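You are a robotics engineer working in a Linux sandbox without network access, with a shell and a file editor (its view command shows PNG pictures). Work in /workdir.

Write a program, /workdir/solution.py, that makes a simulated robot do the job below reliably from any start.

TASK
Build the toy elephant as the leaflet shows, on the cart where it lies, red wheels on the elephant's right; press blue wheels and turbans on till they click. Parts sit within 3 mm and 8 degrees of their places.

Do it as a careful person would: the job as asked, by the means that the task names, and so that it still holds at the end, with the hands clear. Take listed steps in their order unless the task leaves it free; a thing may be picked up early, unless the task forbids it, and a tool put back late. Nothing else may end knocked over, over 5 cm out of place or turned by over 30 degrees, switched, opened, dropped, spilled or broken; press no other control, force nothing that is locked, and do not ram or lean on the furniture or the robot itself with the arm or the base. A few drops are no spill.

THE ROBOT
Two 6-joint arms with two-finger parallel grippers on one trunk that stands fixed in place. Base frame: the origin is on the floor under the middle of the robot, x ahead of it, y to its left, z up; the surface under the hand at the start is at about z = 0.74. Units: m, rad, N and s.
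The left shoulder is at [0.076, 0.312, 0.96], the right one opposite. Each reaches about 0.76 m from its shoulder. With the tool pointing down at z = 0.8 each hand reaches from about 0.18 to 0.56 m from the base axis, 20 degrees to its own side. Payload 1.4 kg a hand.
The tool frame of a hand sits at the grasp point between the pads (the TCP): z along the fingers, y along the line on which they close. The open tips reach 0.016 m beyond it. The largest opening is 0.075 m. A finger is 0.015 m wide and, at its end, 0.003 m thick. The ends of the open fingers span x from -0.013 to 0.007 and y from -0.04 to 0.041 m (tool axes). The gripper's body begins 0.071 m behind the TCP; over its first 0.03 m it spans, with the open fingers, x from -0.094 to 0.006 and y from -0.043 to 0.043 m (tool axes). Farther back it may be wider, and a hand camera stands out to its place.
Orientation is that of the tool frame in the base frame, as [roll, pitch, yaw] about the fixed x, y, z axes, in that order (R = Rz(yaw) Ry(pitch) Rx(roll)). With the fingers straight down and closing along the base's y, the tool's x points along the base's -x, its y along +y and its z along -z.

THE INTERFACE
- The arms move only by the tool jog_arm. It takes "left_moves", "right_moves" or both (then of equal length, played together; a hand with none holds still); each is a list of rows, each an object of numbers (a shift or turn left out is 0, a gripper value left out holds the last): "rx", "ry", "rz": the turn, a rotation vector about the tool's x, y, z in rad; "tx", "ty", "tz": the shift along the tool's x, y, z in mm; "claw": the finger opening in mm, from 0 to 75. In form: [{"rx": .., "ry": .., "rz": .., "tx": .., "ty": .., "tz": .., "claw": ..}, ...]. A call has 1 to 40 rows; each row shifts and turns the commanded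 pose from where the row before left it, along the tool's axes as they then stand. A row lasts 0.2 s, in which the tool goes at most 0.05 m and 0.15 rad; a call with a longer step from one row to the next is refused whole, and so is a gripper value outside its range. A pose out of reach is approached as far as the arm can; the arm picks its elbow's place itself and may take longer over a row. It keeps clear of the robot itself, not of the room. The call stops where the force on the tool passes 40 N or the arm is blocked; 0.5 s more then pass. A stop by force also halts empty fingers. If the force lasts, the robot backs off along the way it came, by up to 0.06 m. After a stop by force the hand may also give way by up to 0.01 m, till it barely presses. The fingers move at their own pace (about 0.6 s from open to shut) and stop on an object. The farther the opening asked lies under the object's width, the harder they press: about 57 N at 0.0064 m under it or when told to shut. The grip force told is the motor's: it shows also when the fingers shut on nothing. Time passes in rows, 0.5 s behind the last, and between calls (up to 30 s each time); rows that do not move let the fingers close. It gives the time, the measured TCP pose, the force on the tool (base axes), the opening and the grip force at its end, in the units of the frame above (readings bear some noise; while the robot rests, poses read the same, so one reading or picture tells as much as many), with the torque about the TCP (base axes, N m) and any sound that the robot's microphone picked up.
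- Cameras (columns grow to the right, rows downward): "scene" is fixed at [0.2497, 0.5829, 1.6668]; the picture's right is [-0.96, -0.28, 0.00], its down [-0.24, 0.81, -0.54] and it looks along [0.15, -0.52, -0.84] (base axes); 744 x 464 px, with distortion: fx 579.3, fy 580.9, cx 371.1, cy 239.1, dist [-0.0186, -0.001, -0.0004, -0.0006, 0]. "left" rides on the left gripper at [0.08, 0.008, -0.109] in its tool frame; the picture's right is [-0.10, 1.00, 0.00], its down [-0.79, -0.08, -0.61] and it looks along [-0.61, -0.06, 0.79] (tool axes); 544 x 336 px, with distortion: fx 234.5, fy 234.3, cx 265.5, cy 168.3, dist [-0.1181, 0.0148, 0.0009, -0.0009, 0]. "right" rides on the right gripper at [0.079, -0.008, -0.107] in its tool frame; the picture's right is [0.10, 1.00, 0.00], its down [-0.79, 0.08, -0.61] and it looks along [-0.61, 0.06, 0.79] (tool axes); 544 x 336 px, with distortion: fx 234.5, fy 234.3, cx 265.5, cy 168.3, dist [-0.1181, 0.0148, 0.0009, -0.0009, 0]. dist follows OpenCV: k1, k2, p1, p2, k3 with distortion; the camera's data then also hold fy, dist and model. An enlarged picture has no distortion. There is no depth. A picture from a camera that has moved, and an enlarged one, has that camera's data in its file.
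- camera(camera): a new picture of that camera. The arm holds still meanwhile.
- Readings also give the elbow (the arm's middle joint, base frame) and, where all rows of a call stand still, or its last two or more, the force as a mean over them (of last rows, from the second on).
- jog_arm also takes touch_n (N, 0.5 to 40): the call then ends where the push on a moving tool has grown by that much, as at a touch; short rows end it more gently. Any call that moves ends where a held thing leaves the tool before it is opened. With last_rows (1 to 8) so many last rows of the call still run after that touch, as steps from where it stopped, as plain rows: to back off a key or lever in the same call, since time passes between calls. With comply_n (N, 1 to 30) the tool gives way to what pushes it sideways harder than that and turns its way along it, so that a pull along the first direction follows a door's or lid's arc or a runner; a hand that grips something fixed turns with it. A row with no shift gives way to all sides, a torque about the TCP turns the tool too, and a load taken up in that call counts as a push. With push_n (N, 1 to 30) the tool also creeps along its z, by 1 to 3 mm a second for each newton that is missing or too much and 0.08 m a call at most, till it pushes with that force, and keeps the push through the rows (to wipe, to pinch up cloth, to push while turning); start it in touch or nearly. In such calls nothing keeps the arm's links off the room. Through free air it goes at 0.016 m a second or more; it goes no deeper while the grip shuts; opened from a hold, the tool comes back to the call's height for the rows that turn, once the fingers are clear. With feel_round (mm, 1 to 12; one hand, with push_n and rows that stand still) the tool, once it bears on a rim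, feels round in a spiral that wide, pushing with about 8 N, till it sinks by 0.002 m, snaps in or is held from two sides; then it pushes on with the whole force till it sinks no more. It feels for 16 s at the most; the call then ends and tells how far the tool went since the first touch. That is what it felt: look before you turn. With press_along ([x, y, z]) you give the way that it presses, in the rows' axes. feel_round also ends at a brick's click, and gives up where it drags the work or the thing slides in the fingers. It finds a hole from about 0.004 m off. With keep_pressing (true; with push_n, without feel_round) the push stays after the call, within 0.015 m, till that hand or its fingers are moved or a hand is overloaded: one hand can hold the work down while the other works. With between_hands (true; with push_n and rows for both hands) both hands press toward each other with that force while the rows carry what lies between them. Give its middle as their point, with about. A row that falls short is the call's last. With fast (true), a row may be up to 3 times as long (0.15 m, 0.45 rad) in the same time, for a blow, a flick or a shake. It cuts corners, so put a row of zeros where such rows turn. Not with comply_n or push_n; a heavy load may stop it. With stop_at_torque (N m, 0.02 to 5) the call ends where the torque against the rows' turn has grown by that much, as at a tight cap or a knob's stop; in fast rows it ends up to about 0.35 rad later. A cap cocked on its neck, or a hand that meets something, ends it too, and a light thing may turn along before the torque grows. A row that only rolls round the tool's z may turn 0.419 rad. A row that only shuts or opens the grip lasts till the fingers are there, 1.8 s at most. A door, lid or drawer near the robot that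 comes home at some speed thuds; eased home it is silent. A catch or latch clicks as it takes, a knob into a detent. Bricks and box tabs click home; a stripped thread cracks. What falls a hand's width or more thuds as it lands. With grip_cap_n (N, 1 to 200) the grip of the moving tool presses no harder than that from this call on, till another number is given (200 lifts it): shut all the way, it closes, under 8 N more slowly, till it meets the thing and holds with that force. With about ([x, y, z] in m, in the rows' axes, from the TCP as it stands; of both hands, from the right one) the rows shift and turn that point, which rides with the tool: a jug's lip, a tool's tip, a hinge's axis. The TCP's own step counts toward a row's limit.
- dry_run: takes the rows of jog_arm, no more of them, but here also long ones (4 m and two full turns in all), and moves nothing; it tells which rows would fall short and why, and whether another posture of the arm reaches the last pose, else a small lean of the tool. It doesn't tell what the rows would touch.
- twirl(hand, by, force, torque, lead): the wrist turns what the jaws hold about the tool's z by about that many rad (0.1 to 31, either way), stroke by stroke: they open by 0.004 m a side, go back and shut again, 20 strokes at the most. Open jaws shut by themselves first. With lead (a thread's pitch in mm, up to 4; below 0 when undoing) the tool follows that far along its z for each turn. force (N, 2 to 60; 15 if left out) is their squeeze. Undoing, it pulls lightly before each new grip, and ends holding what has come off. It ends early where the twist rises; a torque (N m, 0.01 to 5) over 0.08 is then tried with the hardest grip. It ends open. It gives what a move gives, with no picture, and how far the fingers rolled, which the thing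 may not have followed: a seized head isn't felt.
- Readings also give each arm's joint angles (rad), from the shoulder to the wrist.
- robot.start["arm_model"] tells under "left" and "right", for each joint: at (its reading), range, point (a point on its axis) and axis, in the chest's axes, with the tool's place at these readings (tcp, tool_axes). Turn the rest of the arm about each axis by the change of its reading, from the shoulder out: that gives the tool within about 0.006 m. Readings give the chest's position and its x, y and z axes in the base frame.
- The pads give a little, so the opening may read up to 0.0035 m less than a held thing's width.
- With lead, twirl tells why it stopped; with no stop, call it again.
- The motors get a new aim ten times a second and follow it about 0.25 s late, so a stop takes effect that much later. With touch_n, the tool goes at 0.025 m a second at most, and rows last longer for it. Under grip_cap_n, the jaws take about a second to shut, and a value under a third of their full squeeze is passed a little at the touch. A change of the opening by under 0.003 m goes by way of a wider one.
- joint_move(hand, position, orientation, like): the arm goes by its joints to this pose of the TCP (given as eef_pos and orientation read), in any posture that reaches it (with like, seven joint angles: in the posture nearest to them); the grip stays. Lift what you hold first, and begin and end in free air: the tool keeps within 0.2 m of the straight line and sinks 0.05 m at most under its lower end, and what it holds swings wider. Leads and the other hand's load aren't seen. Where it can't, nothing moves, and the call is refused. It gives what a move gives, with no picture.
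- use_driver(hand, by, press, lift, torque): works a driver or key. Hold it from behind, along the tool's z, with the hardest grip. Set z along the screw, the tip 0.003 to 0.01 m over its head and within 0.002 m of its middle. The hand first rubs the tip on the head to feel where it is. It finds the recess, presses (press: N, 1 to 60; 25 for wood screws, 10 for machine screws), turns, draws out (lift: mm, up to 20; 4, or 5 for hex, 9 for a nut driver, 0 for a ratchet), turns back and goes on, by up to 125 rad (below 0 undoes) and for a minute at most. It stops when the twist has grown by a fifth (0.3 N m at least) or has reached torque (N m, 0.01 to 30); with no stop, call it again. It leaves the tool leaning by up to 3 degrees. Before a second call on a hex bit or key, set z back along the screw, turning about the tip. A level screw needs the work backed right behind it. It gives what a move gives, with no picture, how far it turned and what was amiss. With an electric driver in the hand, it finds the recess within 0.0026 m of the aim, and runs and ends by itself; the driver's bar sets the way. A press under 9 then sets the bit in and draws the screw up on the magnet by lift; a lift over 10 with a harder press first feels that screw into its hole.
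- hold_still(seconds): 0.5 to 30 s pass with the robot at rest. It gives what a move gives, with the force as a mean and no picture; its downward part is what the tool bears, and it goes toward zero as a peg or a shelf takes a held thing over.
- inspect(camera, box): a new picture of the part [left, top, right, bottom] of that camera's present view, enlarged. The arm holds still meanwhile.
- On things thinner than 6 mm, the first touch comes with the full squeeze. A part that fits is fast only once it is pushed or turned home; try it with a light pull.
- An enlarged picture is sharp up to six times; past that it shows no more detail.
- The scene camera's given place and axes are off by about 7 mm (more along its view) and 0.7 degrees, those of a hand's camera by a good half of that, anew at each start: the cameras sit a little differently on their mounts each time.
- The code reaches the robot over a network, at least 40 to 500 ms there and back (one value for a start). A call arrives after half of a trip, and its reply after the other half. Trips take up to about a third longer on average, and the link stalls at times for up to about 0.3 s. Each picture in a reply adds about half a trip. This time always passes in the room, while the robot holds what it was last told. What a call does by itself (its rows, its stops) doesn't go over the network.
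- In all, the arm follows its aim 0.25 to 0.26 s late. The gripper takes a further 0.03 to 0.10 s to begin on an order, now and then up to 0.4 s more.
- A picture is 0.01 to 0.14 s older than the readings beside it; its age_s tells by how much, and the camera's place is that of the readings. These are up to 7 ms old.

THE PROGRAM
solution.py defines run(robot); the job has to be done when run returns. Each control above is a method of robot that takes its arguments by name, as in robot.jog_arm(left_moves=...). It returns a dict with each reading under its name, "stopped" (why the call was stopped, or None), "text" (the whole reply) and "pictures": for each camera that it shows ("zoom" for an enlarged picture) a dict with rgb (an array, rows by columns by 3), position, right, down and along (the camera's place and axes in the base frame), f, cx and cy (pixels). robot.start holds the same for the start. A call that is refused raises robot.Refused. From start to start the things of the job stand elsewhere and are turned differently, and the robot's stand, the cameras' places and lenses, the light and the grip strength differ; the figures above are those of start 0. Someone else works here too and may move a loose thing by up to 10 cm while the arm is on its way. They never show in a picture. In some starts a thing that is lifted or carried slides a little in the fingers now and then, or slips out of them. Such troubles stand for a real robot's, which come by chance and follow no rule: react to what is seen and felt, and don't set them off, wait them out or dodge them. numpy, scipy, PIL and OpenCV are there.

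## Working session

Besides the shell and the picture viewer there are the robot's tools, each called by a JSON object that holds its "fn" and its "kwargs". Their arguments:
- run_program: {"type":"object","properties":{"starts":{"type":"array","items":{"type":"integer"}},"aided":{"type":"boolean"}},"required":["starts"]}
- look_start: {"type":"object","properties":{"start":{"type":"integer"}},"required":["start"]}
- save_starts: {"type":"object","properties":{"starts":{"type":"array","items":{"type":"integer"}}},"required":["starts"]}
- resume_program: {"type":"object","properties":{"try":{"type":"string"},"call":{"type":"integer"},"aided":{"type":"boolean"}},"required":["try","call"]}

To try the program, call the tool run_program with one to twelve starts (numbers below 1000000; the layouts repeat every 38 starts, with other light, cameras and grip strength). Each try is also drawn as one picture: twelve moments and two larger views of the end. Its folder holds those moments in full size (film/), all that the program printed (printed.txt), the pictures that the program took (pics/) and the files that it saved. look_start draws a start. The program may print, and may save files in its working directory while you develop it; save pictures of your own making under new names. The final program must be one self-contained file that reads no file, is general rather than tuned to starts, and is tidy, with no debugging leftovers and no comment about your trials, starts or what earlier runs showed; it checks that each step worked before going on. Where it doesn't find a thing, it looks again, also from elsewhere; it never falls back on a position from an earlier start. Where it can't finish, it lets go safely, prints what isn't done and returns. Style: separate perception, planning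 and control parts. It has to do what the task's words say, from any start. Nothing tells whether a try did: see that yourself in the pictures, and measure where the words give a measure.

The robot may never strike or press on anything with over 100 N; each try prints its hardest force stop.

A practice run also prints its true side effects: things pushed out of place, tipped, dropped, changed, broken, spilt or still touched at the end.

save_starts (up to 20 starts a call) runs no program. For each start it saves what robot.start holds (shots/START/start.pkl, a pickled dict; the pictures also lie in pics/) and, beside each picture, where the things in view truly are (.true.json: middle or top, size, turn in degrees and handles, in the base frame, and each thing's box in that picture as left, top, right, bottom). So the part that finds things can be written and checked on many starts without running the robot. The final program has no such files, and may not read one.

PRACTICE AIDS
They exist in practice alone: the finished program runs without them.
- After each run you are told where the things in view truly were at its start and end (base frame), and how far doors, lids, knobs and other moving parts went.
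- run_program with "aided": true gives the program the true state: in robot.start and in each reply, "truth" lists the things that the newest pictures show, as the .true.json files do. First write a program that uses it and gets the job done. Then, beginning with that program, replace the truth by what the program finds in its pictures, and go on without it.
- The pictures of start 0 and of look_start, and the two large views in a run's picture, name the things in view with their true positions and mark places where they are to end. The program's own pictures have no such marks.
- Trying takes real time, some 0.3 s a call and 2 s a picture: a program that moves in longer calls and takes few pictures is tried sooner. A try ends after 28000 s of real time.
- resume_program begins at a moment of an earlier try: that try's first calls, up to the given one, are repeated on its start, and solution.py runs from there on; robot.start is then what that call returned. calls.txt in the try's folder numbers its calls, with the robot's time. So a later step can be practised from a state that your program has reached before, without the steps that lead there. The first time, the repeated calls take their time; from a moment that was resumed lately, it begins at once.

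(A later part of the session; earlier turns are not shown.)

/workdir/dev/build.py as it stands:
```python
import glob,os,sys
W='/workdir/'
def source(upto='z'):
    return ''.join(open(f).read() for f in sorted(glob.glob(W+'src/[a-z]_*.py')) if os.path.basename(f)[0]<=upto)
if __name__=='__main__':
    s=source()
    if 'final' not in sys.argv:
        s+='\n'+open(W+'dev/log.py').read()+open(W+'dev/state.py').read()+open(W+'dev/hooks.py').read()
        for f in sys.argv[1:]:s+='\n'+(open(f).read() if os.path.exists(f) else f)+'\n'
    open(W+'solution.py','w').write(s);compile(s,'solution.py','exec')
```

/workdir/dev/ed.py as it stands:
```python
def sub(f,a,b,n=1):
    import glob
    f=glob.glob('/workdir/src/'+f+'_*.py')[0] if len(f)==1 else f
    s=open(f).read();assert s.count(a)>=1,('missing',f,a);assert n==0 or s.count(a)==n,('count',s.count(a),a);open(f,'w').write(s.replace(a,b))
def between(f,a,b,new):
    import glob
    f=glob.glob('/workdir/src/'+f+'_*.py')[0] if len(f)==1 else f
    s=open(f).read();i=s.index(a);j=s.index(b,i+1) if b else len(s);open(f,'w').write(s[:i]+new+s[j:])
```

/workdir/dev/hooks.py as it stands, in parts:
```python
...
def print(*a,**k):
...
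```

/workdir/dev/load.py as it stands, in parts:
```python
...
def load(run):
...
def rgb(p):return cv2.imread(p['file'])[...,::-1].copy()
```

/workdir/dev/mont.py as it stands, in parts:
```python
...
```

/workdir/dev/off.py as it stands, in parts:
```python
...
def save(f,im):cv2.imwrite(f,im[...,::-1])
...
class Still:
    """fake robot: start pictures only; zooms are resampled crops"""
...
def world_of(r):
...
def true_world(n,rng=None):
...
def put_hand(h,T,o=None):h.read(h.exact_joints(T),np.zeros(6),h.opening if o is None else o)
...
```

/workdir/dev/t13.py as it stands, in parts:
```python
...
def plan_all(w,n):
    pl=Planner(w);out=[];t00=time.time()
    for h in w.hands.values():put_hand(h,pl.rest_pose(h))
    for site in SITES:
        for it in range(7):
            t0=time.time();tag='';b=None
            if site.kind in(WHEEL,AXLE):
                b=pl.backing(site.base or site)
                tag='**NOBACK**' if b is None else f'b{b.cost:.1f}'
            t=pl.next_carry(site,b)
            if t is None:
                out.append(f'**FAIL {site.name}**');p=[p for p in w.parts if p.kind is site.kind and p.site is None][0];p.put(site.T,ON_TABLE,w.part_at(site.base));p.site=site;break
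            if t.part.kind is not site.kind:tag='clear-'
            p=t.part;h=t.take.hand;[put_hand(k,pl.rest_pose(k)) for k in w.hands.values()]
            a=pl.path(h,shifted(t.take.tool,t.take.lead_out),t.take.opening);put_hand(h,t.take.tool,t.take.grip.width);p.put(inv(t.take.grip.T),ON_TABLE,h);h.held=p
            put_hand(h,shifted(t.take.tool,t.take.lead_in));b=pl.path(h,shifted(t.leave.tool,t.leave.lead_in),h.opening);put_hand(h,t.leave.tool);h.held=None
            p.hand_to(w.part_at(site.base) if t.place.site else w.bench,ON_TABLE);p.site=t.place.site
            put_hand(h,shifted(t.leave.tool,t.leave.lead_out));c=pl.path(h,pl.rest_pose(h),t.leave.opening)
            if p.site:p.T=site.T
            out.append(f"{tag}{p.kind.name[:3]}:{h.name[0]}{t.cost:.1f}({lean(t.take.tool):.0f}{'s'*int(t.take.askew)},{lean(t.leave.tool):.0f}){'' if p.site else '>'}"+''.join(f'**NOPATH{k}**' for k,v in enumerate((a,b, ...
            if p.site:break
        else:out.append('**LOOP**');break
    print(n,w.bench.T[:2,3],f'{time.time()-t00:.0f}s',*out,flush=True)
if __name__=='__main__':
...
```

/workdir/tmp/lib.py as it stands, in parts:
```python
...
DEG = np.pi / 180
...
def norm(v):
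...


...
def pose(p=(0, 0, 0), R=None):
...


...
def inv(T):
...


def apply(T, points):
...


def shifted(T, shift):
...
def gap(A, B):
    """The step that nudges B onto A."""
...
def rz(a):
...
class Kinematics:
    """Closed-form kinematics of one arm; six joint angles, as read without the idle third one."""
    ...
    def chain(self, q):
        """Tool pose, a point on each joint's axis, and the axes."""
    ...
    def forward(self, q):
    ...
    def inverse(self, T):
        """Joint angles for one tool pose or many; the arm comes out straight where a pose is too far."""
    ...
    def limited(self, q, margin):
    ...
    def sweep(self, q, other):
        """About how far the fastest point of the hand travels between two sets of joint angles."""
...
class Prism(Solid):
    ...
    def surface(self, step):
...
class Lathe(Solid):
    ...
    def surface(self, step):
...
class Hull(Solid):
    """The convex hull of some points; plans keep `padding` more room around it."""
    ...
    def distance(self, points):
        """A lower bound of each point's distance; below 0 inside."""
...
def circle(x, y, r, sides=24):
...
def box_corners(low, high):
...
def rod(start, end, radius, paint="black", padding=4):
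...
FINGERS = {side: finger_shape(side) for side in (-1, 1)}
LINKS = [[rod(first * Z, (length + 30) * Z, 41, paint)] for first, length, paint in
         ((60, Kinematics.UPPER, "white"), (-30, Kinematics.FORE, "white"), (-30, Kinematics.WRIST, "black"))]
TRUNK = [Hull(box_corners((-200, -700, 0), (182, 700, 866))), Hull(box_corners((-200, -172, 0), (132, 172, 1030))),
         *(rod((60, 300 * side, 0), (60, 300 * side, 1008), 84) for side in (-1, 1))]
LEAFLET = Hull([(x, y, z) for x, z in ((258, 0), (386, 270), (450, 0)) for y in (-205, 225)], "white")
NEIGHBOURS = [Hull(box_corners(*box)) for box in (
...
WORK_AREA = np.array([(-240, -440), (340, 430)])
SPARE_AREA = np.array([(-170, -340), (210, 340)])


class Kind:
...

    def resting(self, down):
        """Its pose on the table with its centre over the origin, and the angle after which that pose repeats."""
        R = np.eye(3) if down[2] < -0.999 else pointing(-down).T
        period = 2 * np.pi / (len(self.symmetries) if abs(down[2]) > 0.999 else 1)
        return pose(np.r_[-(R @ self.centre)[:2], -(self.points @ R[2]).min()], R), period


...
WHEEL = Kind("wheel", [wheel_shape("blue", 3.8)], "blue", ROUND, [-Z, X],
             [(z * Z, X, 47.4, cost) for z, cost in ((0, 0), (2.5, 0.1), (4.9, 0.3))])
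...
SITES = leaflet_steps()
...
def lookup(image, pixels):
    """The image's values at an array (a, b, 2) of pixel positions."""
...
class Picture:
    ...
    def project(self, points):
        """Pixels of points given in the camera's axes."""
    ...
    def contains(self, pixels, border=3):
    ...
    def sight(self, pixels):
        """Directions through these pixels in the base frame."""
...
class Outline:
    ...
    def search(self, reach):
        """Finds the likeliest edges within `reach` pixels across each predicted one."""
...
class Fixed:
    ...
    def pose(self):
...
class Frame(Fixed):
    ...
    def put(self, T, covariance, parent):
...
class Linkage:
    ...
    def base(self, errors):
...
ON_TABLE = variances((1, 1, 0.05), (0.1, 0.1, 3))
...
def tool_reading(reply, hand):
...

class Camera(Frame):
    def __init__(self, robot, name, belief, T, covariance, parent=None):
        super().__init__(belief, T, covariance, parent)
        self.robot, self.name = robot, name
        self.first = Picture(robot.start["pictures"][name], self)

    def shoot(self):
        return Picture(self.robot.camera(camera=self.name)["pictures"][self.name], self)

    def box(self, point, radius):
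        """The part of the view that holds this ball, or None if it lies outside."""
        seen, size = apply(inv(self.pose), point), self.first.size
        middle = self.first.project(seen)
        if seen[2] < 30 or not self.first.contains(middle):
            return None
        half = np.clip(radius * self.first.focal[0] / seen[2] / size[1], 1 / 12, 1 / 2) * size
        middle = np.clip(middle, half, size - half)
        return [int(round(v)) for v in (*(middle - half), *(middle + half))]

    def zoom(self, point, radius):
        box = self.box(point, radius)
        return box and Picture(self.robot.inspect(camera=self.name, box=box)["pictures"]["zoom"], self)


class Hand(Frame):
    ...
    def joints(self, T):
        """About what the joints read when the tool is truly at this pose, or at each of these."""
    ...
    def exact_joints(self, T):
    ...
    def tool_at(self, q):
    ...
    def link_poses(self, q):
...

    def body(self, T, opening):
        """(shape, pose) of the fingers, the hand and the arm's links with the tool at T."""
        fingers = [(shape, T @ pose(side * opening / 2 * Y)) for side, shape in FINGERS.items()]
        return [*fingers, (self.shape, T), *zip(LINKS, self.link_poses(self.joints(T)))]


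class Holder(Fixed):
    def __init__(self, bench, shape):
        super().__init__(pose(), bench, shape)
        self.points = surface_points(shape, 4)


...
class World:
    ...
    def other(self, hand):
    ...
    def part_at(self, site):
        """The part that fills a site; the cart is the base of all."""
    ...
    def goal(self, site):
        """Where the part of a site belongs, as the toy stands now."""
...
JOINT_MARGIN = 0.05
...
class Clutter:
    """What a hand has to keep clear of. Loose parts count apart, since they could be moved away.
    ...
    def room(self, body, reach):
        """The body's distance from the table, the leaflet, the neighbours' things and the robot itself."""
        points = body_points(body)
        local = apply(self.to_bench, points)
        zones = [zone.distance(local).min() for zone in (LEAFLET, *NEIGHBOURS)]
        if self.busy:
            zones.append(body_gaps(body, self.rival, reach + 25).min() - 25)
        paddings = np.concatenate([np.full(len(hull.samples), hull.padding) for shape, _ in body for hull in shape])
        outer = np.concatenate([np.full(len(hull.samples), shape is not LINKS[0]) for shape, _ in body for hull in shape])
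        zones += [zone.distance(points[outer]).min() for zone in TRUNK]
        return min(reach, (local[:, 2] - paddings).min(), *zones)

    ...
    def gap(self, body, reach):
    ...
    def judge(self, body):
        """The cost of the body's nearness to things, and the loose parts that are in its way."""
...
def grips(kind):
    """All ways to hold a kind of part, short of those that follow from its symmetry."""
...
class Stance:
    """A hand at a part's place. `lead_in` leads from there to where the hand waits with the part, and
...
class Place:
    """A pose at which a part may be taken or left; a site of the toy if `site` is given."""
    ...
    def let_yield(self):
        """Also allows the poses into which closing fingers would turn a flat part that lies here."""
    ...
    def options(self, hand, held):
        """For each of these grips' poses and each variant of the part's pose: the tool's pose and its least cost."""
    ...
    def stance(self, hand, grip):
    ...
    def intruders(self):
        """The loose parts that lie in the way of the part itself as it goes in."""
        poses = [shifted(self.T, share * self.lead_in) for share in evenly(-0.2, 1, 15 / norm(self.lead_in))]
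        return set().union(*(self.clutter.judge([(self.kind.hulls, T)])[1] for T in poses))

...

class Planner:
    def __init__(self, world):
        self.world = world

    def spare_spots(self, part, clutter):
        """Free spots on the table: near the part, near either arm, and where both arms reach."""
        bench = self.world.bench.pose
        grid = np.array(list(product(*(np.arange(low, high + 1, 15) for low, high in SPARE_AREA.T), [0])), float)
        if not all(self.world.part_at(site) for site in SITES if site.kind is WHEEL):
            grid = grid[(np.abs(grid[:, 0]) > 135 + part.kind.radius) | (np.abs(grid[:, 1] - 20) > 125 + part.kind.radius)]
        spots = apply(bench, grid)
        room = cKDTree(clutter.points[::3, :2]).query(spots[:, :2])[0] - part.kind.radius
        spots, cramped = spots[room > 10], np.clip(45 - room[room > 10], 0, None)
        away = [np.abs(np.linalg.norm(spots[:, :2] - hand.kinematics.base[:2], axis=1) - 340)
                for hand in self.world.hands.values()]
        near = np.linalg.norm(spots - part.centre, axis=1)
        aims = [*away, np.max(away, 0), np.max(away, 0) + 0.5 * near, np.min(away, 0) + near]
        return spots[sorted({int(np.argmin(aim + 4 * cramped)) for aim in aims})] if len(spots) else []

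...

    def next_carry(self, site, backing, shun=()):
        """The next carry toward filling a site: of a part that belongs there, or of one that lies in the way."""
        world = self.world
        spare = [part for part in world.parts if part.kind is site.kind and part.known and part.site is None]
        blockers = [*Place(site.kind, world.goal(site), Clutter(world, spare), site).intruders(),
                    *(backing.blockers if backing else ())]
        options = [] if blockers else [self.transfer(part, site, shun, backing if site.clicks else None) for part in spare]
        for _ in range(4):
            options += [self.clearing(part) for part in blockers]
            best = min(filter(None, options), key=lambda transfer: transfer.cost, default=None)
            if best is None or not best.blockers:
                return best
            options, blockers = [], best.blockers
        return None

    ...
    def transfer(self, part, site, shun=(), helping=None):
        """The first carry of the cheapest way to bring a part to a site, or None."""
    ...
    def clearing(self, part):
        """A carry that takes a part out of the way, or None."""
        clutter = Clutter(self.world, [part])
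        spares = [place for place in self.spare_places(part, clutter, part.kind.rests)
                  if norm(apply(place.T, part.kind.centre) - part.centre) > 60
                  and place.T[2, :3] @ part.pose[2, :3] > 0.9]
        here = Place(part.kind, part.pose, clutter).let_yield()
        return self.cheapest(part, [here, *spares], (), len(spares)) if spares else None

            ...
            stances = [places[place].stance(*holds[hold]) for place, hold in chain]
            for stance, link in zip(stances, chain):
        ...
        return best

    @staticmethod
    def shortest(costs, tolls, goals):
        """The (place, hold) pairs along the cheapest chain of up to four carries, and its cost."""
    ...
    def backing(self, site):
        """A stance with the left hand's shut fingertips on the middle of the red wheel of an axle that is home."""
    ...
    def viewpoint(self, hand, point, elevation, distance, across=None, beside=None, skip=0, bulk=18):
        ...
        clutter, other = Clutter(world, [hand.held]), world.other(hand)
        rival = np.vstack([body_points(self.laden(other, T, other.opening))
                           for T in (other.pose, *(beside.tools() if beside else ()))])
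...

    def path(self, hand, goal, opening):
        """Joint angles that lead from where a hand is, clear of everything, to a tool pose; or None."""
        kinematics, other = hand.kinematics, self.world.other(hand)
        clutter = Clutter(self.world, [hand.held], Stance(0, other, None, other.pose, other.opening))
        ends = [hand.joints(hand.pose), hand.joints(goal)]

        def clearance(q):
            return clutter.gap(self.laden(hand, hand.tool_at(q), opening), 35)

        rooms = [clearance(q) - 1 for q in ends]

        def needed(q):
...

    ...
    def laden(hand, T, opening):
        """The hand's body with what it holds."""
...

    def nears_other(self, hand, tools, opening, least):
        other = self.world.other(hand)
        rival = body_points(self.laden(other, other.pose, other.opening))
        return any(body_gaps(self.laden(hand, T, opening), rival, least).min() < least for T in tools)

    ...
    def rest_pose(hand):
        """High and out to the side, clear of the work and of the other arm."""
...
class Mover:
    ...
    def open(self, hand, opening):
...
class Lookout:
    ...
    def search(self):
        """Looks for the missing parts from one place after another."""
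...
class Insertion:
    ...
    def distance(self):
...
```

```bash
cd /workdir/dev && cat > t20.py <<'EOF'
from off import *
import re
w=true_world(8);h=w.hands['left'];K=h.kinematics;h.linkage.errors*=0;h.T=pose()
D=[]
for n in (8,9):
  for q,t in pickle.load(open(f'../runs/021_start{n}/out.pkl','rb')):
    m=re.search(r'\(row (\d+): ([^;]*)',t)
    if not m:D.append((n,q[-1],None));continue
    k=int(m[1])-4
    if 'body' in m[2] and k>0:D.append((n,q[k-1],q[k]))
print(len(D))
def body(q):
    T=K.forward(q);b=h.body(T,36)
    return [apply(T,hl.surface(8)) for s,T in b for hl in s]
names=['tip','root','slide']*2+['palm','motor','cam','rod','upper','fore','wrist']
if __name__=='__main__':
    S=3;im=np.full((2,1050,900,3),255,np.uint8)
    cols=[(255,0,0),(255,120,0),(160,160,0)]*2+[(0,160,0),(0,160,160),(0,0,255),(160,0,255),None,(120,120,120),(0,0,0)]
    # front (min x) envelope of free poses per hull, z-binned, for mid and side y
    for name in dict.fromkeys(names):
        if name=='upper':continue
        P=np.vstack([p for n,a,b in D for p,nm in zip(body(a),names) if nm==name])
        for lab,lo,hi in(('mid',-120,120),('side',120,220),('base',250,350),('out',380,600)):
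            Q=P[(P[:,1]>lo)&(P[:,1]<hi)]
            print(f'{name:6}{lab:5}',' '.join(f'{Q[(Q[:,2]>z)&(Q[:,2]<=z+15),0].min(initial=999):4.0f}' for z in range(735,1060,15)))
    print(' '*11,' '.join(f'{z:4}' for z in range(735,1060,15)))
EOF
python t20.py
```

```text
357
tip   mid    167  153  156  159  163  168  164  163  110   97  100   88   90   90   93   87   80   97   85   79   88  131
tip   side   166  150  146  152  162  164  165  163  124  115   91   89   87   78   82  106  100  175  175  180  999  999
tip   base   127  130  147  156  165  167  164  164  145  139  102  100  100  141  128  123  122  121  140  181  999  999
tip   out    103  100  106  160  163  167  168  126  106   94   89  103   96   88   86   89   88   85   92  101  105  142
root  mid    183  168  163  160  162  165  163  163  149   90   64   60   34   44   44   63   65   63   53   44   47   44
root  side   176  163  158  159  165  162  164  163   81   69   78   57   62   70   53   33   29   82   76  118  125  164
root  base   154  142  143  153  164  163  164  165  142  139  142  134  125  130  121  124  114  112  107  120  112  171
root  out    152   90   79   79   79  151  155  152  155  107   84   69   53   50   70   78   72   68   47   49   59   69
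slide mid    172  171  165  164  163  162  161  161   80   47   42   14    9   17   21   21   29   59   49   29   20   24
slide side   197  170  168  164  163  160  162  161   39   40   52   48   52   59   67   34   10    8   71   59  106  121
slide base   156  155  156  161  165  163  162  165  129  126  138  139  125  119  112  112  120  106  106  106  111  105
slide out    172  167   80   77   76   75  141  141  141  119   94   59   30   28   29   51   65   67   43   35   38   44
palm  mid    212  169  167  162  162  157  155  155   87   49   42   32    5   -5   -2   14   19   19   37   46   17    9
palm  side   208  187  167  165  163  161  158  156   41   26   23   30   44   42   49   57   14    4    1   13   28   65
palm  base   207  153  152  151  157  160  157  153  162  124  120  121  135  116  103  107  116  106  103   96  103  102
palm  out    219  165   77   75   72   71   69   88  129  125  118   91   61   32   28   30   47   46   64   26   16   19
motor mid    999  999  215  190  176  175  169  156  147  139  134   85   60   46   23   11    3   -5  -18  -26  -30  -26
motor side   999  300  219  205  176  175  172  165  158  146  140   36   26   16    1   -9  -24  -23   -7    9   27   23
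motor base   999  231  220  181  172  171  169  165  164  160  157  146  143  140  137  122  111  100   63   46   37   51
motor out    999  248  236  194  146   83   81   79   76   74   71   69   67   75   72   62   63   65   66   68   65   24
cam   mid    219  222  163  161  172  154  156   95   57   56   50   38   41  -18  -32  -32   40   32   27   15    3   -2
cam   side   999  178  166  157  163  165  168   62   56   54   48   58   65  -32  -31  -31  -30  -25   -9  -19  -16   -4
cam   base   999  999  275  170  165  165  157  150   97   89   83   80   82  109  111   97   86   68   61   57    8   -1
cam   out    999  999  999   63   56   55   61   71   68   71   52   41   41   39   42   58   86   60   38   33   40   50
rod   mid    232  232  191  180  194  179  171  158  104   71   69   65   57   57  -18  -13   -8    8   23   35   29   14
rod   side   999  999  180  176  175  175  183  189   74   68   68   67   86   73  -22  -24  -19   -4   24    5    1   20
rod   base   999  999  999  236  179  176  183  171  154  112  100  100  104  121  123  132  114   97   93   91   91    9
rod   out    999  999  999  999   77   72   80   88   91   85   79   62   59   61   60  100  104  107  107   53   54   79
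fore  mid    999  999  999  999  999  999  999  256  234  224  188  154  146  139  129  125  122   68   32   23    9  -19
fore  side   999  999  999  999  999  999  999  999  335  303  236  180  129  127  126  124  122  104   -4  -23  -23 -132
fore  base   999  999  999  999  999  999  309  306  303  294  269  170  150  157  150  141  133  124  116   78   69   21
fore  out    999  999  999  999  999  999  999  293  288  284  114   91   80   70   69   67   66   64  -57  -72  -72  -72
wrist mid    999  999  999  999  210  194  175  141  141  141  141  140  137   46   23   16   -4  -23  -24  -25  -27  -28
wrist side   999  999  999  346  279  250  222  150  148  145  143  140  134  123  -16  -17  -17  -17  -17  -18  -18  -18
wrist base   999  999  286  278  265  244  196  154  154  155  155  152  149  145  126  125  124   62   68   44   41   38
wrist out    999  999  999  278  252  221   91   79   63   63   63   64   65   66   67   68   68   62   62   63   64   64
             735  750  765  780  795  810  825  840  855  870  885  900  915  930  945  960  975  990 1005 1020 1035 1050
```

```bash
cd /workdir/dev && cat > t21.py <<'EOF'
from t20 import *
for name in dict.fromkeys(names):
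    if name=='upper':continue
    P=np.vstack([p for n,a,b in D for p,nm in zip(body(a),names) if nm==name])
    r=np.hypot(P[:,0]-60,P[:,1]-300)
    print(f'{name:6}',' '.join(f'{r[(P[:,2]>z)&(P[:,2]<=z+20)].min(initial=999):4.0f}' for z in range(860,1100,20)))
slab=Hull(box_corners((-200,-370,805),(160,370,850)));base=rod((60,300,850),(60,300,1000),60)
rows=[]
for n,a,b in D:
    if b is None:continue
    g=[(min(z.distance(p).min() for z in [zz]),nm,zn) for zz,zn in((slab,'slab'),(base,'base')) for p,nm in zip(body(b),names) if nm!='upper']
    rows.append((*min(g),K.forward(b)[:3,3]))
for nm in dict.fromkeys(names):
    for zn in('slab','base'):
        v=sorted(round(r[0]) for r in rows if r[1]==nm and r[2]==zn)
        if v:print(nm,zn,v)
print([(round(r[0]),r[1],r[3].round()) for r in rows if r[0]>22])
EOF
python t21.py; grep -B6 -A3 "leant" ../runs/019_*/trace.txt | cut -c1-260 | head -40
```

```text
357
tip      86   56   56   65   68   64   77   90  112  122  999  999
root     81   81   66   65   68   63   56   47   62   59   97  105
slide    79   79   82   67   66   71   59   47   46   53   59   96
palm     77   77   75   65   59   59   64   58   44   43   47   43
motor   106  102   89   86   85   72   57   38   24   19   17   31
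cam      33   31   28   50   56   53   36   30   37   45    3   10
rod      55   52   49   65   72   71   50   44   48   59   36    1
fore    237  198   98   97   90   81   69   57   34   10    3    1
wrist    97   97   91   87   74   73   38   28   15    4    3   15
tip slab [-2, -1, -1, -1, 0, 0, 1, 1, 2, 2, 2, 2, 3, 3, 3, 3, 3, 3, 4, 4, 4, 4, 4, 4, 4, 4, 4, 4, 5, 5, 5, 5, 5, 5, 5, 5, 5, 5, 6, 6, 6, 7, 7, 7, 7, 7, 10, 11, 13, 15, 15, 16, 19, 22, 22, 25, 32, 33, 35, 68, 163, 164]
root slab [-2, -2, -2, -1, -1, -1, -1, -1, -1, 0, 0, 0, 0, 1, 1, 1, 1, 1, 1, 1, 1, 2, 2, 2, 2, 2, 2, 2, 3, 3, 3, 3, 3, 3, 3, 3, 3, 3, 3, 3, 4, 4, 4, 4, 4, 4, 4, 4, 5, 5, 5, 5, 5, 6, 6, 6, 6, 6, 6, 7, 13, 14, 16, 21, 36, 43]
root base [-5, -4, 3]
slide slab [-5, -4, -2, -2, -1, 0, 0, 0, 1, 1, 1, 1, 1, 1, 2, 2, 3, 3, 3, 4, 4, 4, 4, 4, 4, 5, 6, 7, 7, 16, 17, 59]
slide base [9]
palm slab [-10, -9, -9, -8, -8, -8, -7, -6, -6, -6, -5, -5, -4, -4, -4, -4, -4, -4, -3, -3, -3, -3, -3, -3, -3, -3, -3, -3, -3, -3, -3, -3, -3, -3, -2, -2, -2, -2, -2, -2, -2, -2, -2, -1, -1, -1, -1, -1, -1, 0, 0, 0, 0, 0, 0, 1, 2, 2, 2, 3, 4, 5, 6, 13, 27, 27, 31]
palm base [-1, 5]
cam slab [-11, -10, -10, -9, -8, -8, -6, -6, -4, -3, -3, -3, -3, -3, -3, -3, -3, -2, -2, -2, -2, -2, -1, -1, 0, 1, 1, 1, 1, 3, 3, 4, 6, 15]
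cam base [-31, -26, -25, -25, -19, -16, -12, -12, -12, -10, -10, -10, -9, -8, -7, -7, -7, -6, -5, 0, 5, 7, 8, 12, 13, 24]
rod slab [-1]
fore base [12, 13]
wrist slab [-9, -5, -3]
[(59, 'slide', array([123.,  45., 928.])), (43, 'root', array([177., 438., 874.])), (27, 'palm', array([224., 416., 788.])), (24, 'cam', array([212., 425., 791.])), (31, 'palm', array([126., 446., 756.])), (33, 'tip', array([184., 434., 868.])), (163, 'tip', array([ 148.,   -0., 1037.])), (35, 'tip', array([204., 424., 773.])), (32, 'tip', array([184., 410., 785.])), (164, 'tip', array([ 137.,    0., 1036.])), (36, 'root', array([163., 447., 862.])), (22, 'tip', array([181., 424., 871.])), (27, 'palm', array([249., 413., 814.])), (25, 'tip', array([178., 420., 872.])), (68, 'tip', array([121.,  84., 938.]))]
../runs/019_start3/trace.txt-[386]   follow -> ears True r0.76x37 l0.78x73 s0.69x61 / r0.70x51 l0.82x71 s0.73x61 err[10.5  2.7  1.6] sd[0.13, 0.24, 0.07]
../runs/019_start3/trace.txt-[391]   follow -> ears True l0.72x92 r0.60x35 s0.70x65 / l0.70x93 r0.56x40 s0.71x66 err[10.6  3.   0.7] sd[0.14, 0.26, 0.21] inhand[-23.    0.1  50.5][-0.332, 0.0, -0.943] w6.1
../runs/019_start3/trace.txt-[391] bring <ears 0.6 to ears>
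../runs/019_start3/trace.txt-[395]   follow -> ears True r0.75x37 s0.66x101 / r0.75x40 s0.66x101 err[8.7 3.3 1.3] sd[0.13, 0.29, 0.21] inhand[-23.5   0.2  50.4][-0.336, -0.003, -0.942] w6.1
../runs/019_start3/trace.txt-[395] insert <right c0.3 z[0.0, 0.33, -0.94] x[-0.  -0.9 -0.3] at[391.7  43.6 879.4] o25> ears
../runs/019_start3/trace.txt-[396]   !! left hand out of reach, approached as far as the arm can: row 36 (row 36: the arm would meet the robot's body; short by 0.008 m and 0.07 rad)
../runs/019_start3/trace.txt:[396]   !! the left forearm leant on something, up to 10 N
../runs/019_start3/trace.txt-[396] ## Setback at the ears: the arm fell short
../runs/019_start3/trace.txt:[397] !! the left forearm leant on something, up to 9 N
../runs/019_start3/trace.txt:[398] !! the left forearm leant on something, up to 6 N
../runs/019_start3/trace.txt-[398] put_back right
../runs/019_start3/trace.txt-[401]   follow -> ears True l0.61x105 r0.70x39 s0.69x106 / l0.66x96 r0.69x36 s0.67x101 / l0.64x97 r0.68x35 s0.66x101 err[9.4 1.9 1.1] sd[0.13, 0.2, 0.16] inhand[-22.9   0.1  50. ][-0.346, 0.003, -0.938] w6.1
../runs/019_start3/trace.txt-[401]  bring <ears 0.1 to [ 543.5 -104.4  744.5]>
../runs/019_start3/trace.txt:[402]   !! the left forearm leant on something, up to 6 N
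../runs/019_start3/trace.txt-[405]    follow -> ears True r0.65x33 s0.67x92 l0.66x52 / r0.63x37 s0.68x93 l0.67x51 err[10.7  3.   1.4] sd[0.13, 0.22, 0.17] inhand[-22.9   0.1  50. ][-0.343, 0.005, -0.939] w6.1
../runs/019_start3/trace.txt-[405]  set_down <right c0.1 z[-0.0, 0.34, -0.94] x[ 0.  -0.9 -0.3] at[ 543.8 -143.   783.5] o25> .
../runs/019_start3/trace.txt:[406]   !! the left forearm leant on something, up to 6 N
../runs/019_start3/trace.txt:[407]   !! the left forearm leant on something, up to 6 N
../runs/019_start3/trace.txt:[408]   !! the left forearm leant on something, up to 6 N
../runs/019_start3/trace.txt:[409]   !! the left forearm leant on something, up to 6 N
../runs/019_start3/trace.txt:[410]   !! the left forearm leant on something, up to 6 N
../runs/019_start3/trace.txt:[411]   !! the left forearm leant on something, up to 6 N
../runs/019_start3/trace.txt-[413]    follow -> ears True r0.71x72 s0.82x84 / r0.72x73 s0.79x84 err[10.3  2.8  1.5] sd[0.14, 0.31, 0.07]
../runs/019_start3/trace.txt:[414] !! the left forearm leant on something, up to 6 N
../runs/019_start3/trace.txt-[416]   follow -> axle True s0.90x160 / s0.90x160 err[9.6 2.3 0.7] sd[0.11, 0.17, 0.16]
../runs/019_start3/trace.txt-[416]  inspect -> front axle [-0.  -0.8  0.1] [0.2 0.  0.1]
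../runs/019_start3/trace.txt-[417]   follow -> axle True s0.90x160 / s0.90x160 err[9.3 3.  0.6] sd[0.11, 0.16, 0.14]
```

```bash
cd /workdir/dev && cat > t22.py <<'EOF'
from off import *
def at(n,px,z):
    w=world_of(Still(n));p=w.scene.first;r=p.sight([px])[0];e=w.scene.pose[:3,3];return e+r*(z-e[2])/r[2]
for z in (850,):
    print(at(8,(173,273),z),at(9,(255,784-464),z),at(15,(1018-744,893-464),z))
    print('corner',at(15,(829-744,724-464),z),at(9,(122,634-464),z),at(8,(1093-744,460),z),at(8,(896-744,460),z))
for n in (8,9,15):print(world_of(Still(n)).scene.pose[:3,3])
L,P=load('019_start3');K=Kinematics('left')
for c in (396,399,408):
    r=[l[2] for l in L[:c+1] if 't' in l[2]][-1];q=K.inverse(tool_reading(r,'left'));print(q/DEG,K.chain(q)[1][2:5])
ims=[]
for n in (8,9,15,4):
    w=world_of(Still(n));p=w.scene.first;im=p.rgb.astype(np.uint8).copy()
    for hl in [Hull(box_corners((-60,-400,805),(160,400,850))),rod((-20,0,850),(-20,0,1500),24),Hull(box_corners((-100,-110,1450),(70,110,1600))),rod((60,300,850),(60,300,980),60),rod((60,-300,850),(60,-300,980),60)]:
        s=apply(inv(w.scene.pose),hl.surface(3));s=s[s[:,2]>50]
        for u in p.project(s):
            if p.contains(u):cv2.circle(im,tuple(int(v) for v in u),0,(0,255,0),-1)
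    ims.append(im)
save('../tmp/v.png',np.vstack([np.hstack(ims[:2]),np.hstack(ims[2:])]))
EOF
python t22.py
```

```text
[-43.16  11.17 850.  ] [-50.64  15.48 850.  ] [ 16.89 -60.55 850.  ]
corner [-32.48 405.42 850.  ] [-80.98 466.9  850.  ] [ 166.53 -439.54  850.  ] [ -72.27 -375.44  850.  ]
[  67.6 -907.2 1517.6]
[ 166.4 -109.4 1847.2]
[-105.6 -385.  1692. ]
[ 94.57   9.3  122.64  84.99 141.56   8.11] [[  55.01  237.55 1220.53]
 [  37.31   15.91 1101.42]
 [  40.85   60.23 1042.26]]
[ 94.55   9.25 122.7   84.96 141.58   8.09] [[  55.05  237.77 1220.57]
 [  37.42   16.13 1101.43]
 [  40.95   60.43 1042.26]]
[ 94.6    9.2  122.74  85.1  141.65   8.17] [[  55.01  238.01 1220.61]
 [  37.18   16.37 1101.51]
 [  40.75   60.8  1042.44]]
```

View /workdir/tmp/v.png

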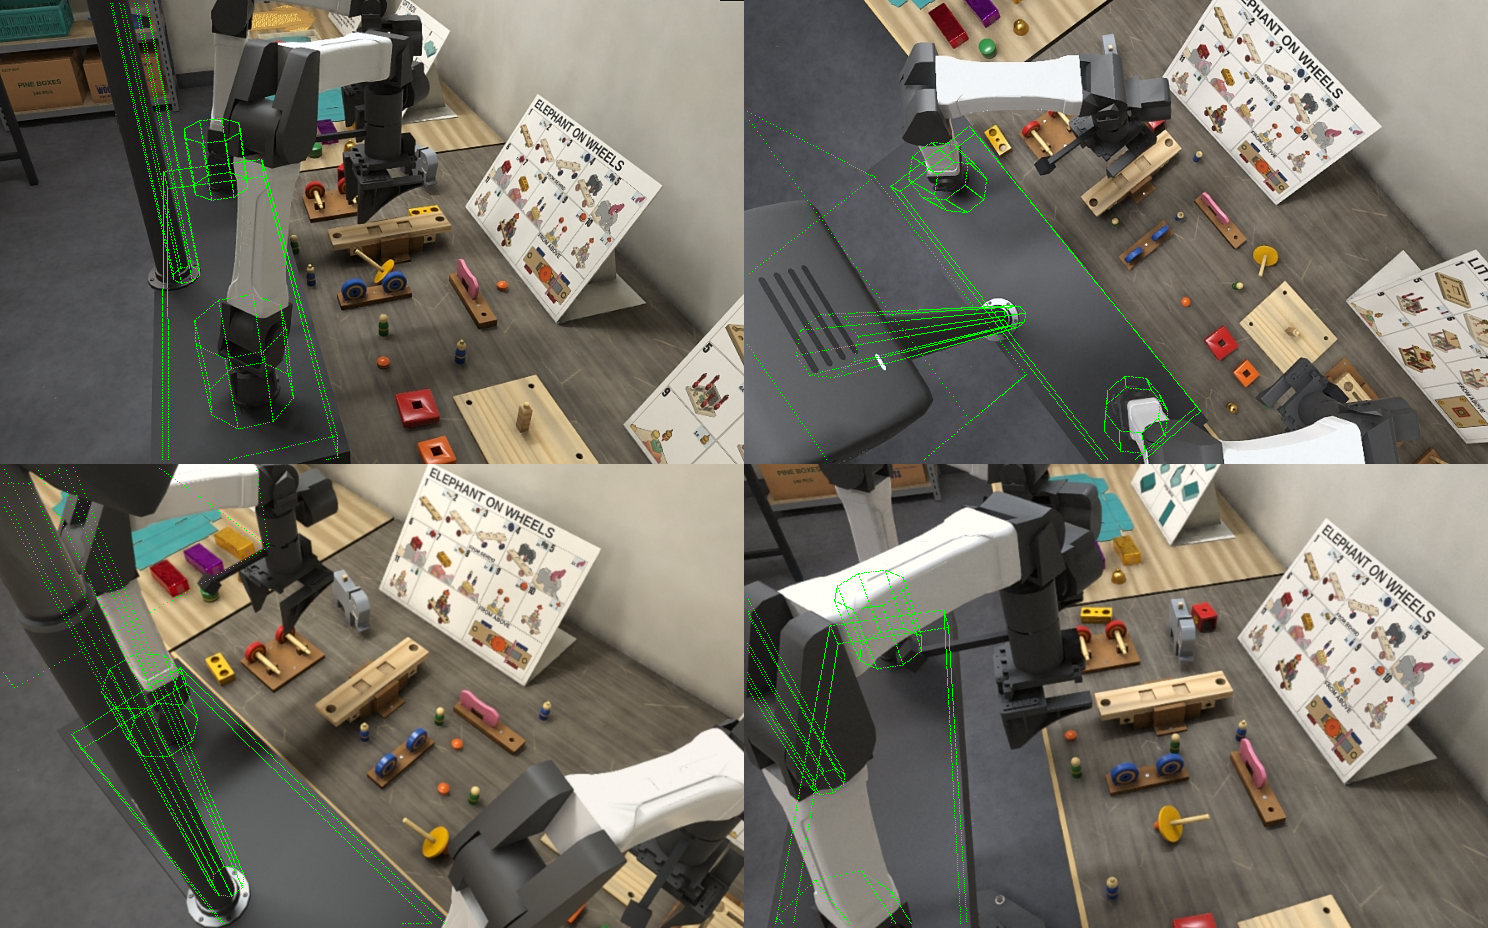

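View /workdir/runs/019_start3/film.png

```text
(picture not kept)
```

```bash
cd /workdir && cat > tmp/e.py <<'EOF'
from ed import *
between('c','TRUNK = [','LEAFLET =','''TRUNK = [Hull(box_corners((-90, -450, 790), (168, 450, 858))), rod((-40, 0, 850), (-40, 0, 1600), 55),
         *(rod((60, 300 * side, 850), (60, 300 * side, 1005), 74) for side in (-1, 1))]
''')
sub('f','''class Camera(Frame):''','''class Body(list):
    """(shape, pose) pairs; `misread` takes them to where the robot's own readings put them."""

    def __init__(self, pieces, misread=pose()):
        super().__init__(pieces)
        self.misread = misread


class Camera(Frame):''')
between('f','    def body(self, T, opening):','class Holder','''    def body(self, T, opening, laden=False):
        """The fingers, the hand, the arm's links and, if `laden`, the held part, with the tool at T."""
        q = self.joints(T)
        fingers = [(shape, T @ pose(side * opening / 2 * Y)) for side, shape in FINGERS.items()]
        load = [(self.held.kind.hulls, T @ self.held.T)] if laden and self.held else []
        return Body([*fingers, (self.shape, T), *zip(LINKS, self.link_poses(q)), *load], self.kinematics.forward(q) @ inv(T))


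''')
sub('g','''        zones += [zone.distance(points[outer]).min() for zone in TRUNK]
''','''        both = np.vstack([points[outer], apply(body.misread, points[outer])])
        zones += [zone.distance(both[both[:, 0] < 220]).min(initial=reach) for zone in TRUNK]
''')
sub('g','self.clutter.judge([(self.kind.hulls, T)])','self.clutter.judge(Body([(self.kind.hulls, T)]))')
between('g','    @staticmethod\n    def laden(','    def nears_other','')
sub('g','self.laden(other, T, other.opening)','other.body(T, other.opening, laden=True)')
sub('g','self.laden(hand, hand.tool_at(q), opening)','hand.body(hand.tool_at(q), opening, laden=True)')
sub('g','self.laden(other, other.pose, other.opening)','other.body(other.pose, other.opening, laden=True)')
sub('g','self.laden(hand, T, opening)','hand.body(T, opening, laden=True)')
EOF
PYTHONPATH=dev python tmp/e.py && cd dev && (timeout 550 python t13.py 2 8 9 3 > ../tmp/o1.txt 2>&1 & timeout 550 python t13.py 10 12 16 19 > ../tmp/o2.txt 2>&1; wait); cat ../tmp/o1.txt ../tmp/o2.txt
```

```text
2 [433.  80.] 38s b0.6axl:l0.4(0,0) clear-ele:l0.4(30,30)> b0.5axl:l0.4(5,5) b0.5whe:r2.1(30,30)[7s] b0.5whe:r1.6(35,35) ele:l5.9(-50s,-50) ear:r0.5(20,20) sad:l0.0(10,10) sea:l0.5(10,10) rid:l1.5(20,20) rid:r1.8(40,40) tur:r2.4(30,30) tur:r2.1(30,30) par:r5.0(-39,90) gua:r1.5(40,40) gua:r2.7(50,50)
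8 [383. 130.] 45s b0.5axl:l0.4(0,0) clear-sea:l0.4(0,0)> b0.5axl:l0.4(0,0) b0.5whe:r1.6(40,40)**NOPATH1**[9s] b0.5whe:r1.6(35,35) ele:l0.0(-0,-0) ear:l0.5(20,20) sad:l0.0(0,0) sea:l0.2(0,0) rid:l1.1(0,0) rid:l1.6(40,40) tur:l1.6(20,20) tur:r2.1(30,30) par:r3.3(-39,90) gua:l0.3(0,0) gua:r1.5(0,0)**NOPATH1**[5s]
9 [383.  80.] 46s b0.5axl:l0.4(0,0) b0.7axl:l0.4(0,0) clear-gua:l0.1(0,0)> b0.5whe:r1.6(40,40)[8s] b0.7whe:r1.6(35,35) ele:l0.0(-0,-0) ear:r0.5(20,20) sad:l0.0(10,10) sea:l3.6(-20,-20) rid:l1.4(10,10) rid:l1.7(-20,-20) tur:l1.3(10,10) tur:r1.6(20,20) par:r3.1(49,-80)**NOPATH1** gua:l0.4(-0,0) gua:r0.9(0,0)
3 [433.  80.] 43s clear-sad:r0.1(-10,-10)> b0.5axl:l0.4(0,0) b0.5axl:l0.4(5,5) b0.5whe:r2.1(30,30)[7s] b0.5whe:r1.6(35,35) ele:l4.5(0s,0) ear:r0.5(20,20) sad:l0.9(10,10) sea:l1.5(40,40) rid:l1.5(10,10) rid:r1.5(-20,-20) tur:l1.6(20,20) tur:r2.1(30,30) par:r5.9(-1,-1)> par:r2.9(-39,90) gua:r1.5(40,40) gua:r0.7(-10,-10)
10 [383. 180.] 58s b0.5axl:l0.4(0,0) clear-ele:l0.0(0,0)> b0.5axl:l0.4(0,0) b0.5whe:r1.6(35,35)[13s] **FAIL rear blue wheel** ele:l1.2(20,20) ear:l0.5(20,20) sad:l0.0(0,0) sea:l0.2(0,0) rid:l1.1(0,0) rid:l1.7(40,40) tur:l1.1(0,0) tur:l1.0(0,0) par:l3.5(59,-70) gua:l0.3(0,0) gua:r4.5(-10,-10)> gua:l1.4(-0,0)
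12 [433.  30.] 58s b0.5axl:l0.4(0,0) clear-sad:l0.0(10,10)> b0.5axl:l0.5(10,10) b0.5whe:r2.1(30,30)[7s] clear-par:r0.0(-1,-1)>[10s] b0.5whe:r1.6(35,35) ele:l0.0(10,10) ear:r0.5(20,20) sad:l0.1(10,10) sea:l2.5(10s,10) rid:l1.5(20,20) rid:r1.3(20,20) tur:l1.6(20,20) tur:r2.1(30,30) par:r5.9(-1,-1)> par:r2.9(-39,90) gua:l0.9(30,30)[8s] gua:r0.9(0,0)
16 [383. 130.] 44s b0.5axl:l0.4(0,0) b0.5axl:l0.4(0,0) b0.5whe:r1.6(40,40)[7s] b0.5whe:r2.1(30,30) ele:l0.5(-10,-10) ear:l0.5(20,20) sad:l0.0(0,0) sea:l0.6(10,10) rid:l1.2(0,0)**NOPATH1** rid:l1.9(-20,-20) tur:l1.3(10,10) tur:l1.1(0,0) par:l3.5(59,-70)[5s] gua:l0.3(0,0) gua:r0.9(0,0)
19 [433.  80.] 43s b0.5axl:l0.4(0,0) clear-sea:l0.4(0,0)> b0.7axl:l0.4(-5,10) clear-tur:l1.2(0,0)> b0.5whe:r2.1(30,30)[7s] b0.7whe:r1.6(35,35) ele:l0.3(-0,-0) ear:r0.5(20,20) sad:l0.0(10,10) sea:l0.5(10,10) rid:l1.5(20,20) rid:r1.8(40,40) tur:l1.6(20,20) tur:l2.1(30,30) par:r5.9(1,1)> par:r2.9(-39,90) gua:l0.8(30,30) gua:r2.7(50,50)
```

```bash
cd /workdir/dev && cat > t23.py <<'EOF'
from off import *
def upto(n,k):
    w=true_world(n);pl=Planner(w)
    for h in w.hands.values():put_hand(h,pl.rest_pose(h))
    for site in SITES[:k]:
        p=[p for p in w.parts if p.kind is site.kind and p.site is None][0];p.put(site.T,ON_TABLE,w.part_at(site.base));p.site=site
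    return w,pl,SITES[k]
if __name__=='__main__':
  for n,k in((4,1),(15,1),(10,3)):
    w,pl,site=upto(n,k);b=pl.backing(site.base or site)
    spare=[p for p in w.parts if p.kind is site.kind and p.site is None]
    it=Place(site.kind,w.goal(site),Clutter(w,spare),site).intruders()
    print(n,'back',b.cost,[p.kind.name for p in b.blockers],'intr',[p.kind.name for p in it])
    t=pl.transfer(spare[0],site,(),b if site.clicks else None);print(' transfer',t and (t.cost,[p.kind.name for p in t.blockers]))
    for p in {*b.blockers,*it,*(t.blockers if t else())}:
        c=Clutter(w,[p]);print(' ',p.kind.name,p.centre,p.pose[:3,0],'spots',np.round(pl.spare_spots(p,c)).tolist())
        t=pl.clearing(p);print('  clearing',t and (t.cost,[q.kind.name for q in t.blockers]))
        here=Place(p.kind,p.pose,c).let_yield()
        for h in w.hands.values():
            o=here.options(h,np.array([g.T for g in grips(p.kind)]))[1].min(1);i=np.argsort(o)[:6];print('   ',h.name,o[i],[round(here.stance(h,grips(p.kind)[j]).cost,1) for j in i])
EOF
python t23.py
```

```text
4 back 5.655785577643938 ['elephant'] intr ['elephant']
 transfer (np.float64(5.852383512643581), ['elephant'])
  elephant [627.   306.   790.95] [-0.14 -0.99  0.  ] spots [[738.0, -210.0, 740.0]]
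  clearing None
    left [0.22 0.39 0.61 0.88 1.19 1.56] [np.float64(0.2), np.float64(0.4), np.float64(0.6), np.float64(0.9), np.float64(2.7), inf]
    right [inf inf inf inf inf inf] [inf, inf, inf, inf, inf, inf]
15 back 5.530357016894733 ['elephant'] intr ['elephant']
 transfer (np.float64(1.4138034380116036), [])
  elephant [552.   377.   790.95] [-0.29 -0.96  0.  ] spots [[533.0, 410.0, 740.0]]
  clearing None
    left [0.02 0.02 0.02 0.02 0.02 0.02] [np.float64(0.0), np.float64(0.0), np.float64(0.0), np.float64(0.0), np.float64(0.0), np.float64(0.0)]
    right [inf inf inf inf inf inf] [inf, inf, inf, inf, inf, inf]
10 back 5.530428709067788 ['elephant'] intr []
 transfer (np.float64(1.616243602914997), [])
  elephant [489.   344.   790.95] [1.   0.03 0.  ] spots [[213.0, -115.0, 740.0], [228.0, -130.0, 740.0], [228.0, -115.0, 740.0]]
  clearing (np.float64(0.0), [])
    left [0. 0. 0. 0. 0. 0.] [np.float64(0.0), np.float64(0.0), np.float64(0.0), np.float64(0.0), np.float64(0.0), np.float64(0.0)]
    right [inf inf inf inf inf inf] [inf, inf, inf, inf, inf, inf]
```

```bash
cd /workdir && cat > tmp/e.py <<'EOF'
from ed import *
sub('c','SPARE_AREA = np.array([(-170, -340), (210, 340)])\n','SPARE_AREA = np.array([(-212, -400), (252, 432)])\n')
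between('g','    def spare_spots(','    def next_carry','''    def free_room(self, clutter, height):
        """A map of the spare area in cells of 4 mm: the distance from all things and from the lanes to the axles."""
        x, y = np.meshgrid(*(np.arange(low, high + 1, 4) for low, high in SPARE_AREA.T))
        free = np.pad(np.ones(np.subtract(x.shape, 2), np.uint8), 1)
        cells = np.round((apply(clutter.to_bench, clutter.points)[:, :2] - SPARE_AREA[0]) / 4).astype(int)
        free[tuple(np.clip(cells[:, ::-1], 0, np.subtract(x.shape, 1)).T)] = 0
        if not all(self.world.part_at(site) for site in SITES if site.kind is WHEEL):
            free[(np.abs(x) < 135) & (np.abs(y - 20) < 120 + height)] = 0
        return 4 * cv2.distanceTransform(free, cv2.DIST_L2, 5)

    def spare_places(self, part, clutter, rests, least=0):
        """Free places on the table, `least` or more from the part: near it, near either arm, and where both reach."""
        bench, kind, places = self.world.bench.pose, part.kind, []
        grid = np.array(list(product(*(np.arange(low, high, 14) for low, high in SPARE_AREA.T), [0])), float)
        spots = apply(bench, grid)
        away = [np.abs(np.linalg.norm(spots[:, :2] - hand.kinematics.base[:2], axis=1) - 340)
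                for hand in self.world.hands.values()]
        near = np.linalg.norm((spots - part.centre)[:, :2], axis=1)
        aims = np.array([*away, np.max(away, 0), np.max(away, 0) + 0.5 * near, np.min(away, 0) + near])
        aims += 3 * np.clip(270 - spots[:, 0], 0, None)
        for rest, period in rests:
            points = apply(rest, kind.points)
            height, footprint = points[:, 2].max(), 8 * np.unique(np.round(points[:, :2] / 8), axis=0)
            free = self.free_room(clutter, height)
            for yaw in np.arange(0, period - 0.01, 30 * DEG):
                room = lookup(free, (grid[:, None, :2] + footprint @ rz(yaw)[:2, :2].T - SPARE_AREA[0]) / 4).min(1)
                cramped = np.where((room > 14) & (near >= least), np.clip(35 + 0.4 * height - room, 0, None), np.inf)
                chosen = np.unique(np.argmin(aims + 5 * cramped, 1))
                places += [Place(kind, pose(spots[i], rz(yaw)) @ rest, clutter) for i in chosen if np.isfinite(cramped[i])]
        return places

''')
between('g','        spares = [place for place in self.spare_places','        here =','''        spares = self.spare_places(part, clutter, [part.kind.rest_like(part.pose)], 60)
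''')
sub('c','''    def resting(self, down):''','''    def rest_like(self, T):
        """The way of resting that is nearest to this pose."""
        return max(self.rests, key=lambda rest: ((T @ self.symmetries)[:, 2, :3] @ rest[0][2, :3]).max())

    def resting(self, down):''')
between('g','    def path(self, hand, goal, opening):','    def nears_other','''    def path(self, hand, goal, opening):
        """Joint angles that lead from where a hand is, clear of everything, to a tool pose; or None."""
        other = self.world.other(hand)
        clutter = Clutter(self.world, [hand.held], Stance(0, other, None, other.pose, other.opening))
        for room in (20, 9):
            corners = Passage(hand, opening, clutter, goal, room).corners(self.rest_pose(hand))
            if corners is not None:
                return [*corners, hand.exact_joints(goal)]
        return None

''')
sub('g','''class Planner:
''','''class Passage:
    """A hand's way through free air to a goal. It keeps `room` from everything, and less only near its ends."""

    def __init__(self, hand, opening, clutter, goal, room):
        self.hand, self.opening, self.clutter, self.room = hand, opening, clutter, room
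        self.sweep, self.ends = hand.kinematics.sweep, [hand.joints(hand.pose), hand.joints(goal)]
        self.end_rooms = [self.clearance(q) - 1 for q in self.ends]

    def clearance(self, q):
        return self.clutter.gap(self.hand.body(self.hand.tool_at(q), self.opening, laden=True), 35)

    def needed(self, q):
        return min(self.room, *(room + self.room * max(self.sweep(q, end) - 20, 0) / 80
                                for end, room in zip(self.ends, self.end_rooms)))

    def passable(self, a, b):
        share, length = 0.0, self.sweep(a, b) + 1e-6
        while share < 1:
            q = a + share * (b - a)
            room = self.clearance(q)
            if room < self.needed(q):
                return False
            share += max(0.8 * room, 5) / length
        return True

    def corners(self, retreat):
        """The joint angles to pass between the ends, or None if there is no way, not even by the pose `retreat`."""
        hand = self.hand
        if self.passable(*self.ends):
            return []
        detours = [shifted(hand.tool_at(q), shift) for q in np.linspace(*self.ends, 3)
                   for shift in product((0, -90, 50), (0, 90, -90), (25, 60, 110, 170, 240))]
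        nodes = hand.kinematics.limited(hand.joints(np.array([retreat, *detours])), JOINT_MARGIN)
        nodes = self.ends + [q for q in nodes if self.clearance(q) >= self.needed(q)]
        lengths, checked = np.array([[self.sweep(a, b) + 10 if i < j else 0 for j, b in enumerate(nodes)]
                                     for i, a in enumerate(nodes)]), set()
        while True:
            onward, route = dijkstra(lengths, directed=False, indices=1, return_predecessors=True)[1], [0]
            if onward[0] < 0:
                return None
            while route[-1] != 1:
                route.append(onward[route[-1]])
            for i, j in zip(route, route[1:]):
                if (i, j) not in checked and not self.passable(nodes[i], nodes[j]):
                    lengths[i, j] = lengths[j, i] = 0
                    break
                checked.add((i, j))
            else:
                return [nodes[i] for i in route[1:-1]]


class Planner:
''')
sub('/workdir/dev/t13.py',"    print(n,w.bench.T[:2,3],f'{time.time()-t00:.0f}s',*out,flush=True)","    print(n,w.bench.T[:2,3],f'{time.time()-t00:.0f}s',*[o for o in out if os.environ.get('ALL') or '*' in o or '>' in o],flush=True)")
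EOF
PYTHONPATH=dev python tmp/e.py && cd dev && (timeout 570 python t13.py 4 8 9 0 1 2 3 5 6 7 > ../tmp/o1.txt 2>&1 & timeout 570 python t13.py 10 15 16 11 12 13 14 17 18 19 > ../tmp/o2.txt 2>&1; wait); cat ../tmp/o1.txt ../tmp/o2.txt
```

```text
4 [533. 130.] 72s clear-tur:l1.2(0,0)> clear-ele:l3.2(30,30)> b0.7whe:r12.9(15,15)>[5s] clear-gua:l0.2(20,20)>[8s] sad:l5.0(40,40)> rid:l5.8(50,50)>[8s]
8 [383. 130.] 56s clear-sea:l0.4(0,0)> b0.5whe:r1.6(40,40)**NOPATH1**[14s]
9 [383.  80.] 53s clear-gua:l0.1(0,0)>
0 [433.  80.] 44s clear-sad:l0.0(0,0)> clear-rid:l0.0(0,0)> clear-par:r0.1(11,11)>
1 [483. 130.] 49s rid:l7.5(50,50)> par:r6.9(21,21)>
2 [433.  80.] 35s clear-ele:l0.0(10,10)>
3 [433.  80.] 42s clear-sad:l0.3(10,10)> par:r6.6(-1,-1)>
5 [433.  30.] 40s clear-tur:r2.8(-10,-10)>
6 [433.  80.] 41s par:r6.5(1,1)>
7 [483. -20.] 42s clear-tur:r2.5(20,20)> ele:l6.2(60,60)>
10 [383. 180.] 81s clear-ele:l0.0(0,0)> clear-ele:r0.0(-0,0)>[31s] gua:r4.4(-10,-10)>
15 [433. 180.] 44s clear-ele:l0.0(10,10)> clear-rid:l0.0(0,0)>
16 [383. 130.] 52s
11 [433.  80.] 48s clear-rid:l0.0(0,0)>
12 [433.  30.] 63s clear-sad:l0.0(10,10)> clear-par:r0.0(-1,-1)>[9s]
13 [483.  80.] 48s clear-ele:l0.2(20,20)>
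14 [533.  80.] 47s clear-gua:r0.8(40,40)> par:r6.8(23,19)>
17 [533.  80.] 53s clear-sea:l0.4(10,10)> clear-sad:l1.2(30,30)> clear-tur:l1.2(0,0)> par:r9.6(56,49)>
18 [433. -20.] 43s clear-sea:l0.4(0,0)> clear-tur:l1.2(0,0)> ele:l3.5(30,30)>
19 [433.  80.] 47s clear-sea:l0.4(0,0)> clear-tur:l1.2(0,0)> par:r5.9(1,1)>
```

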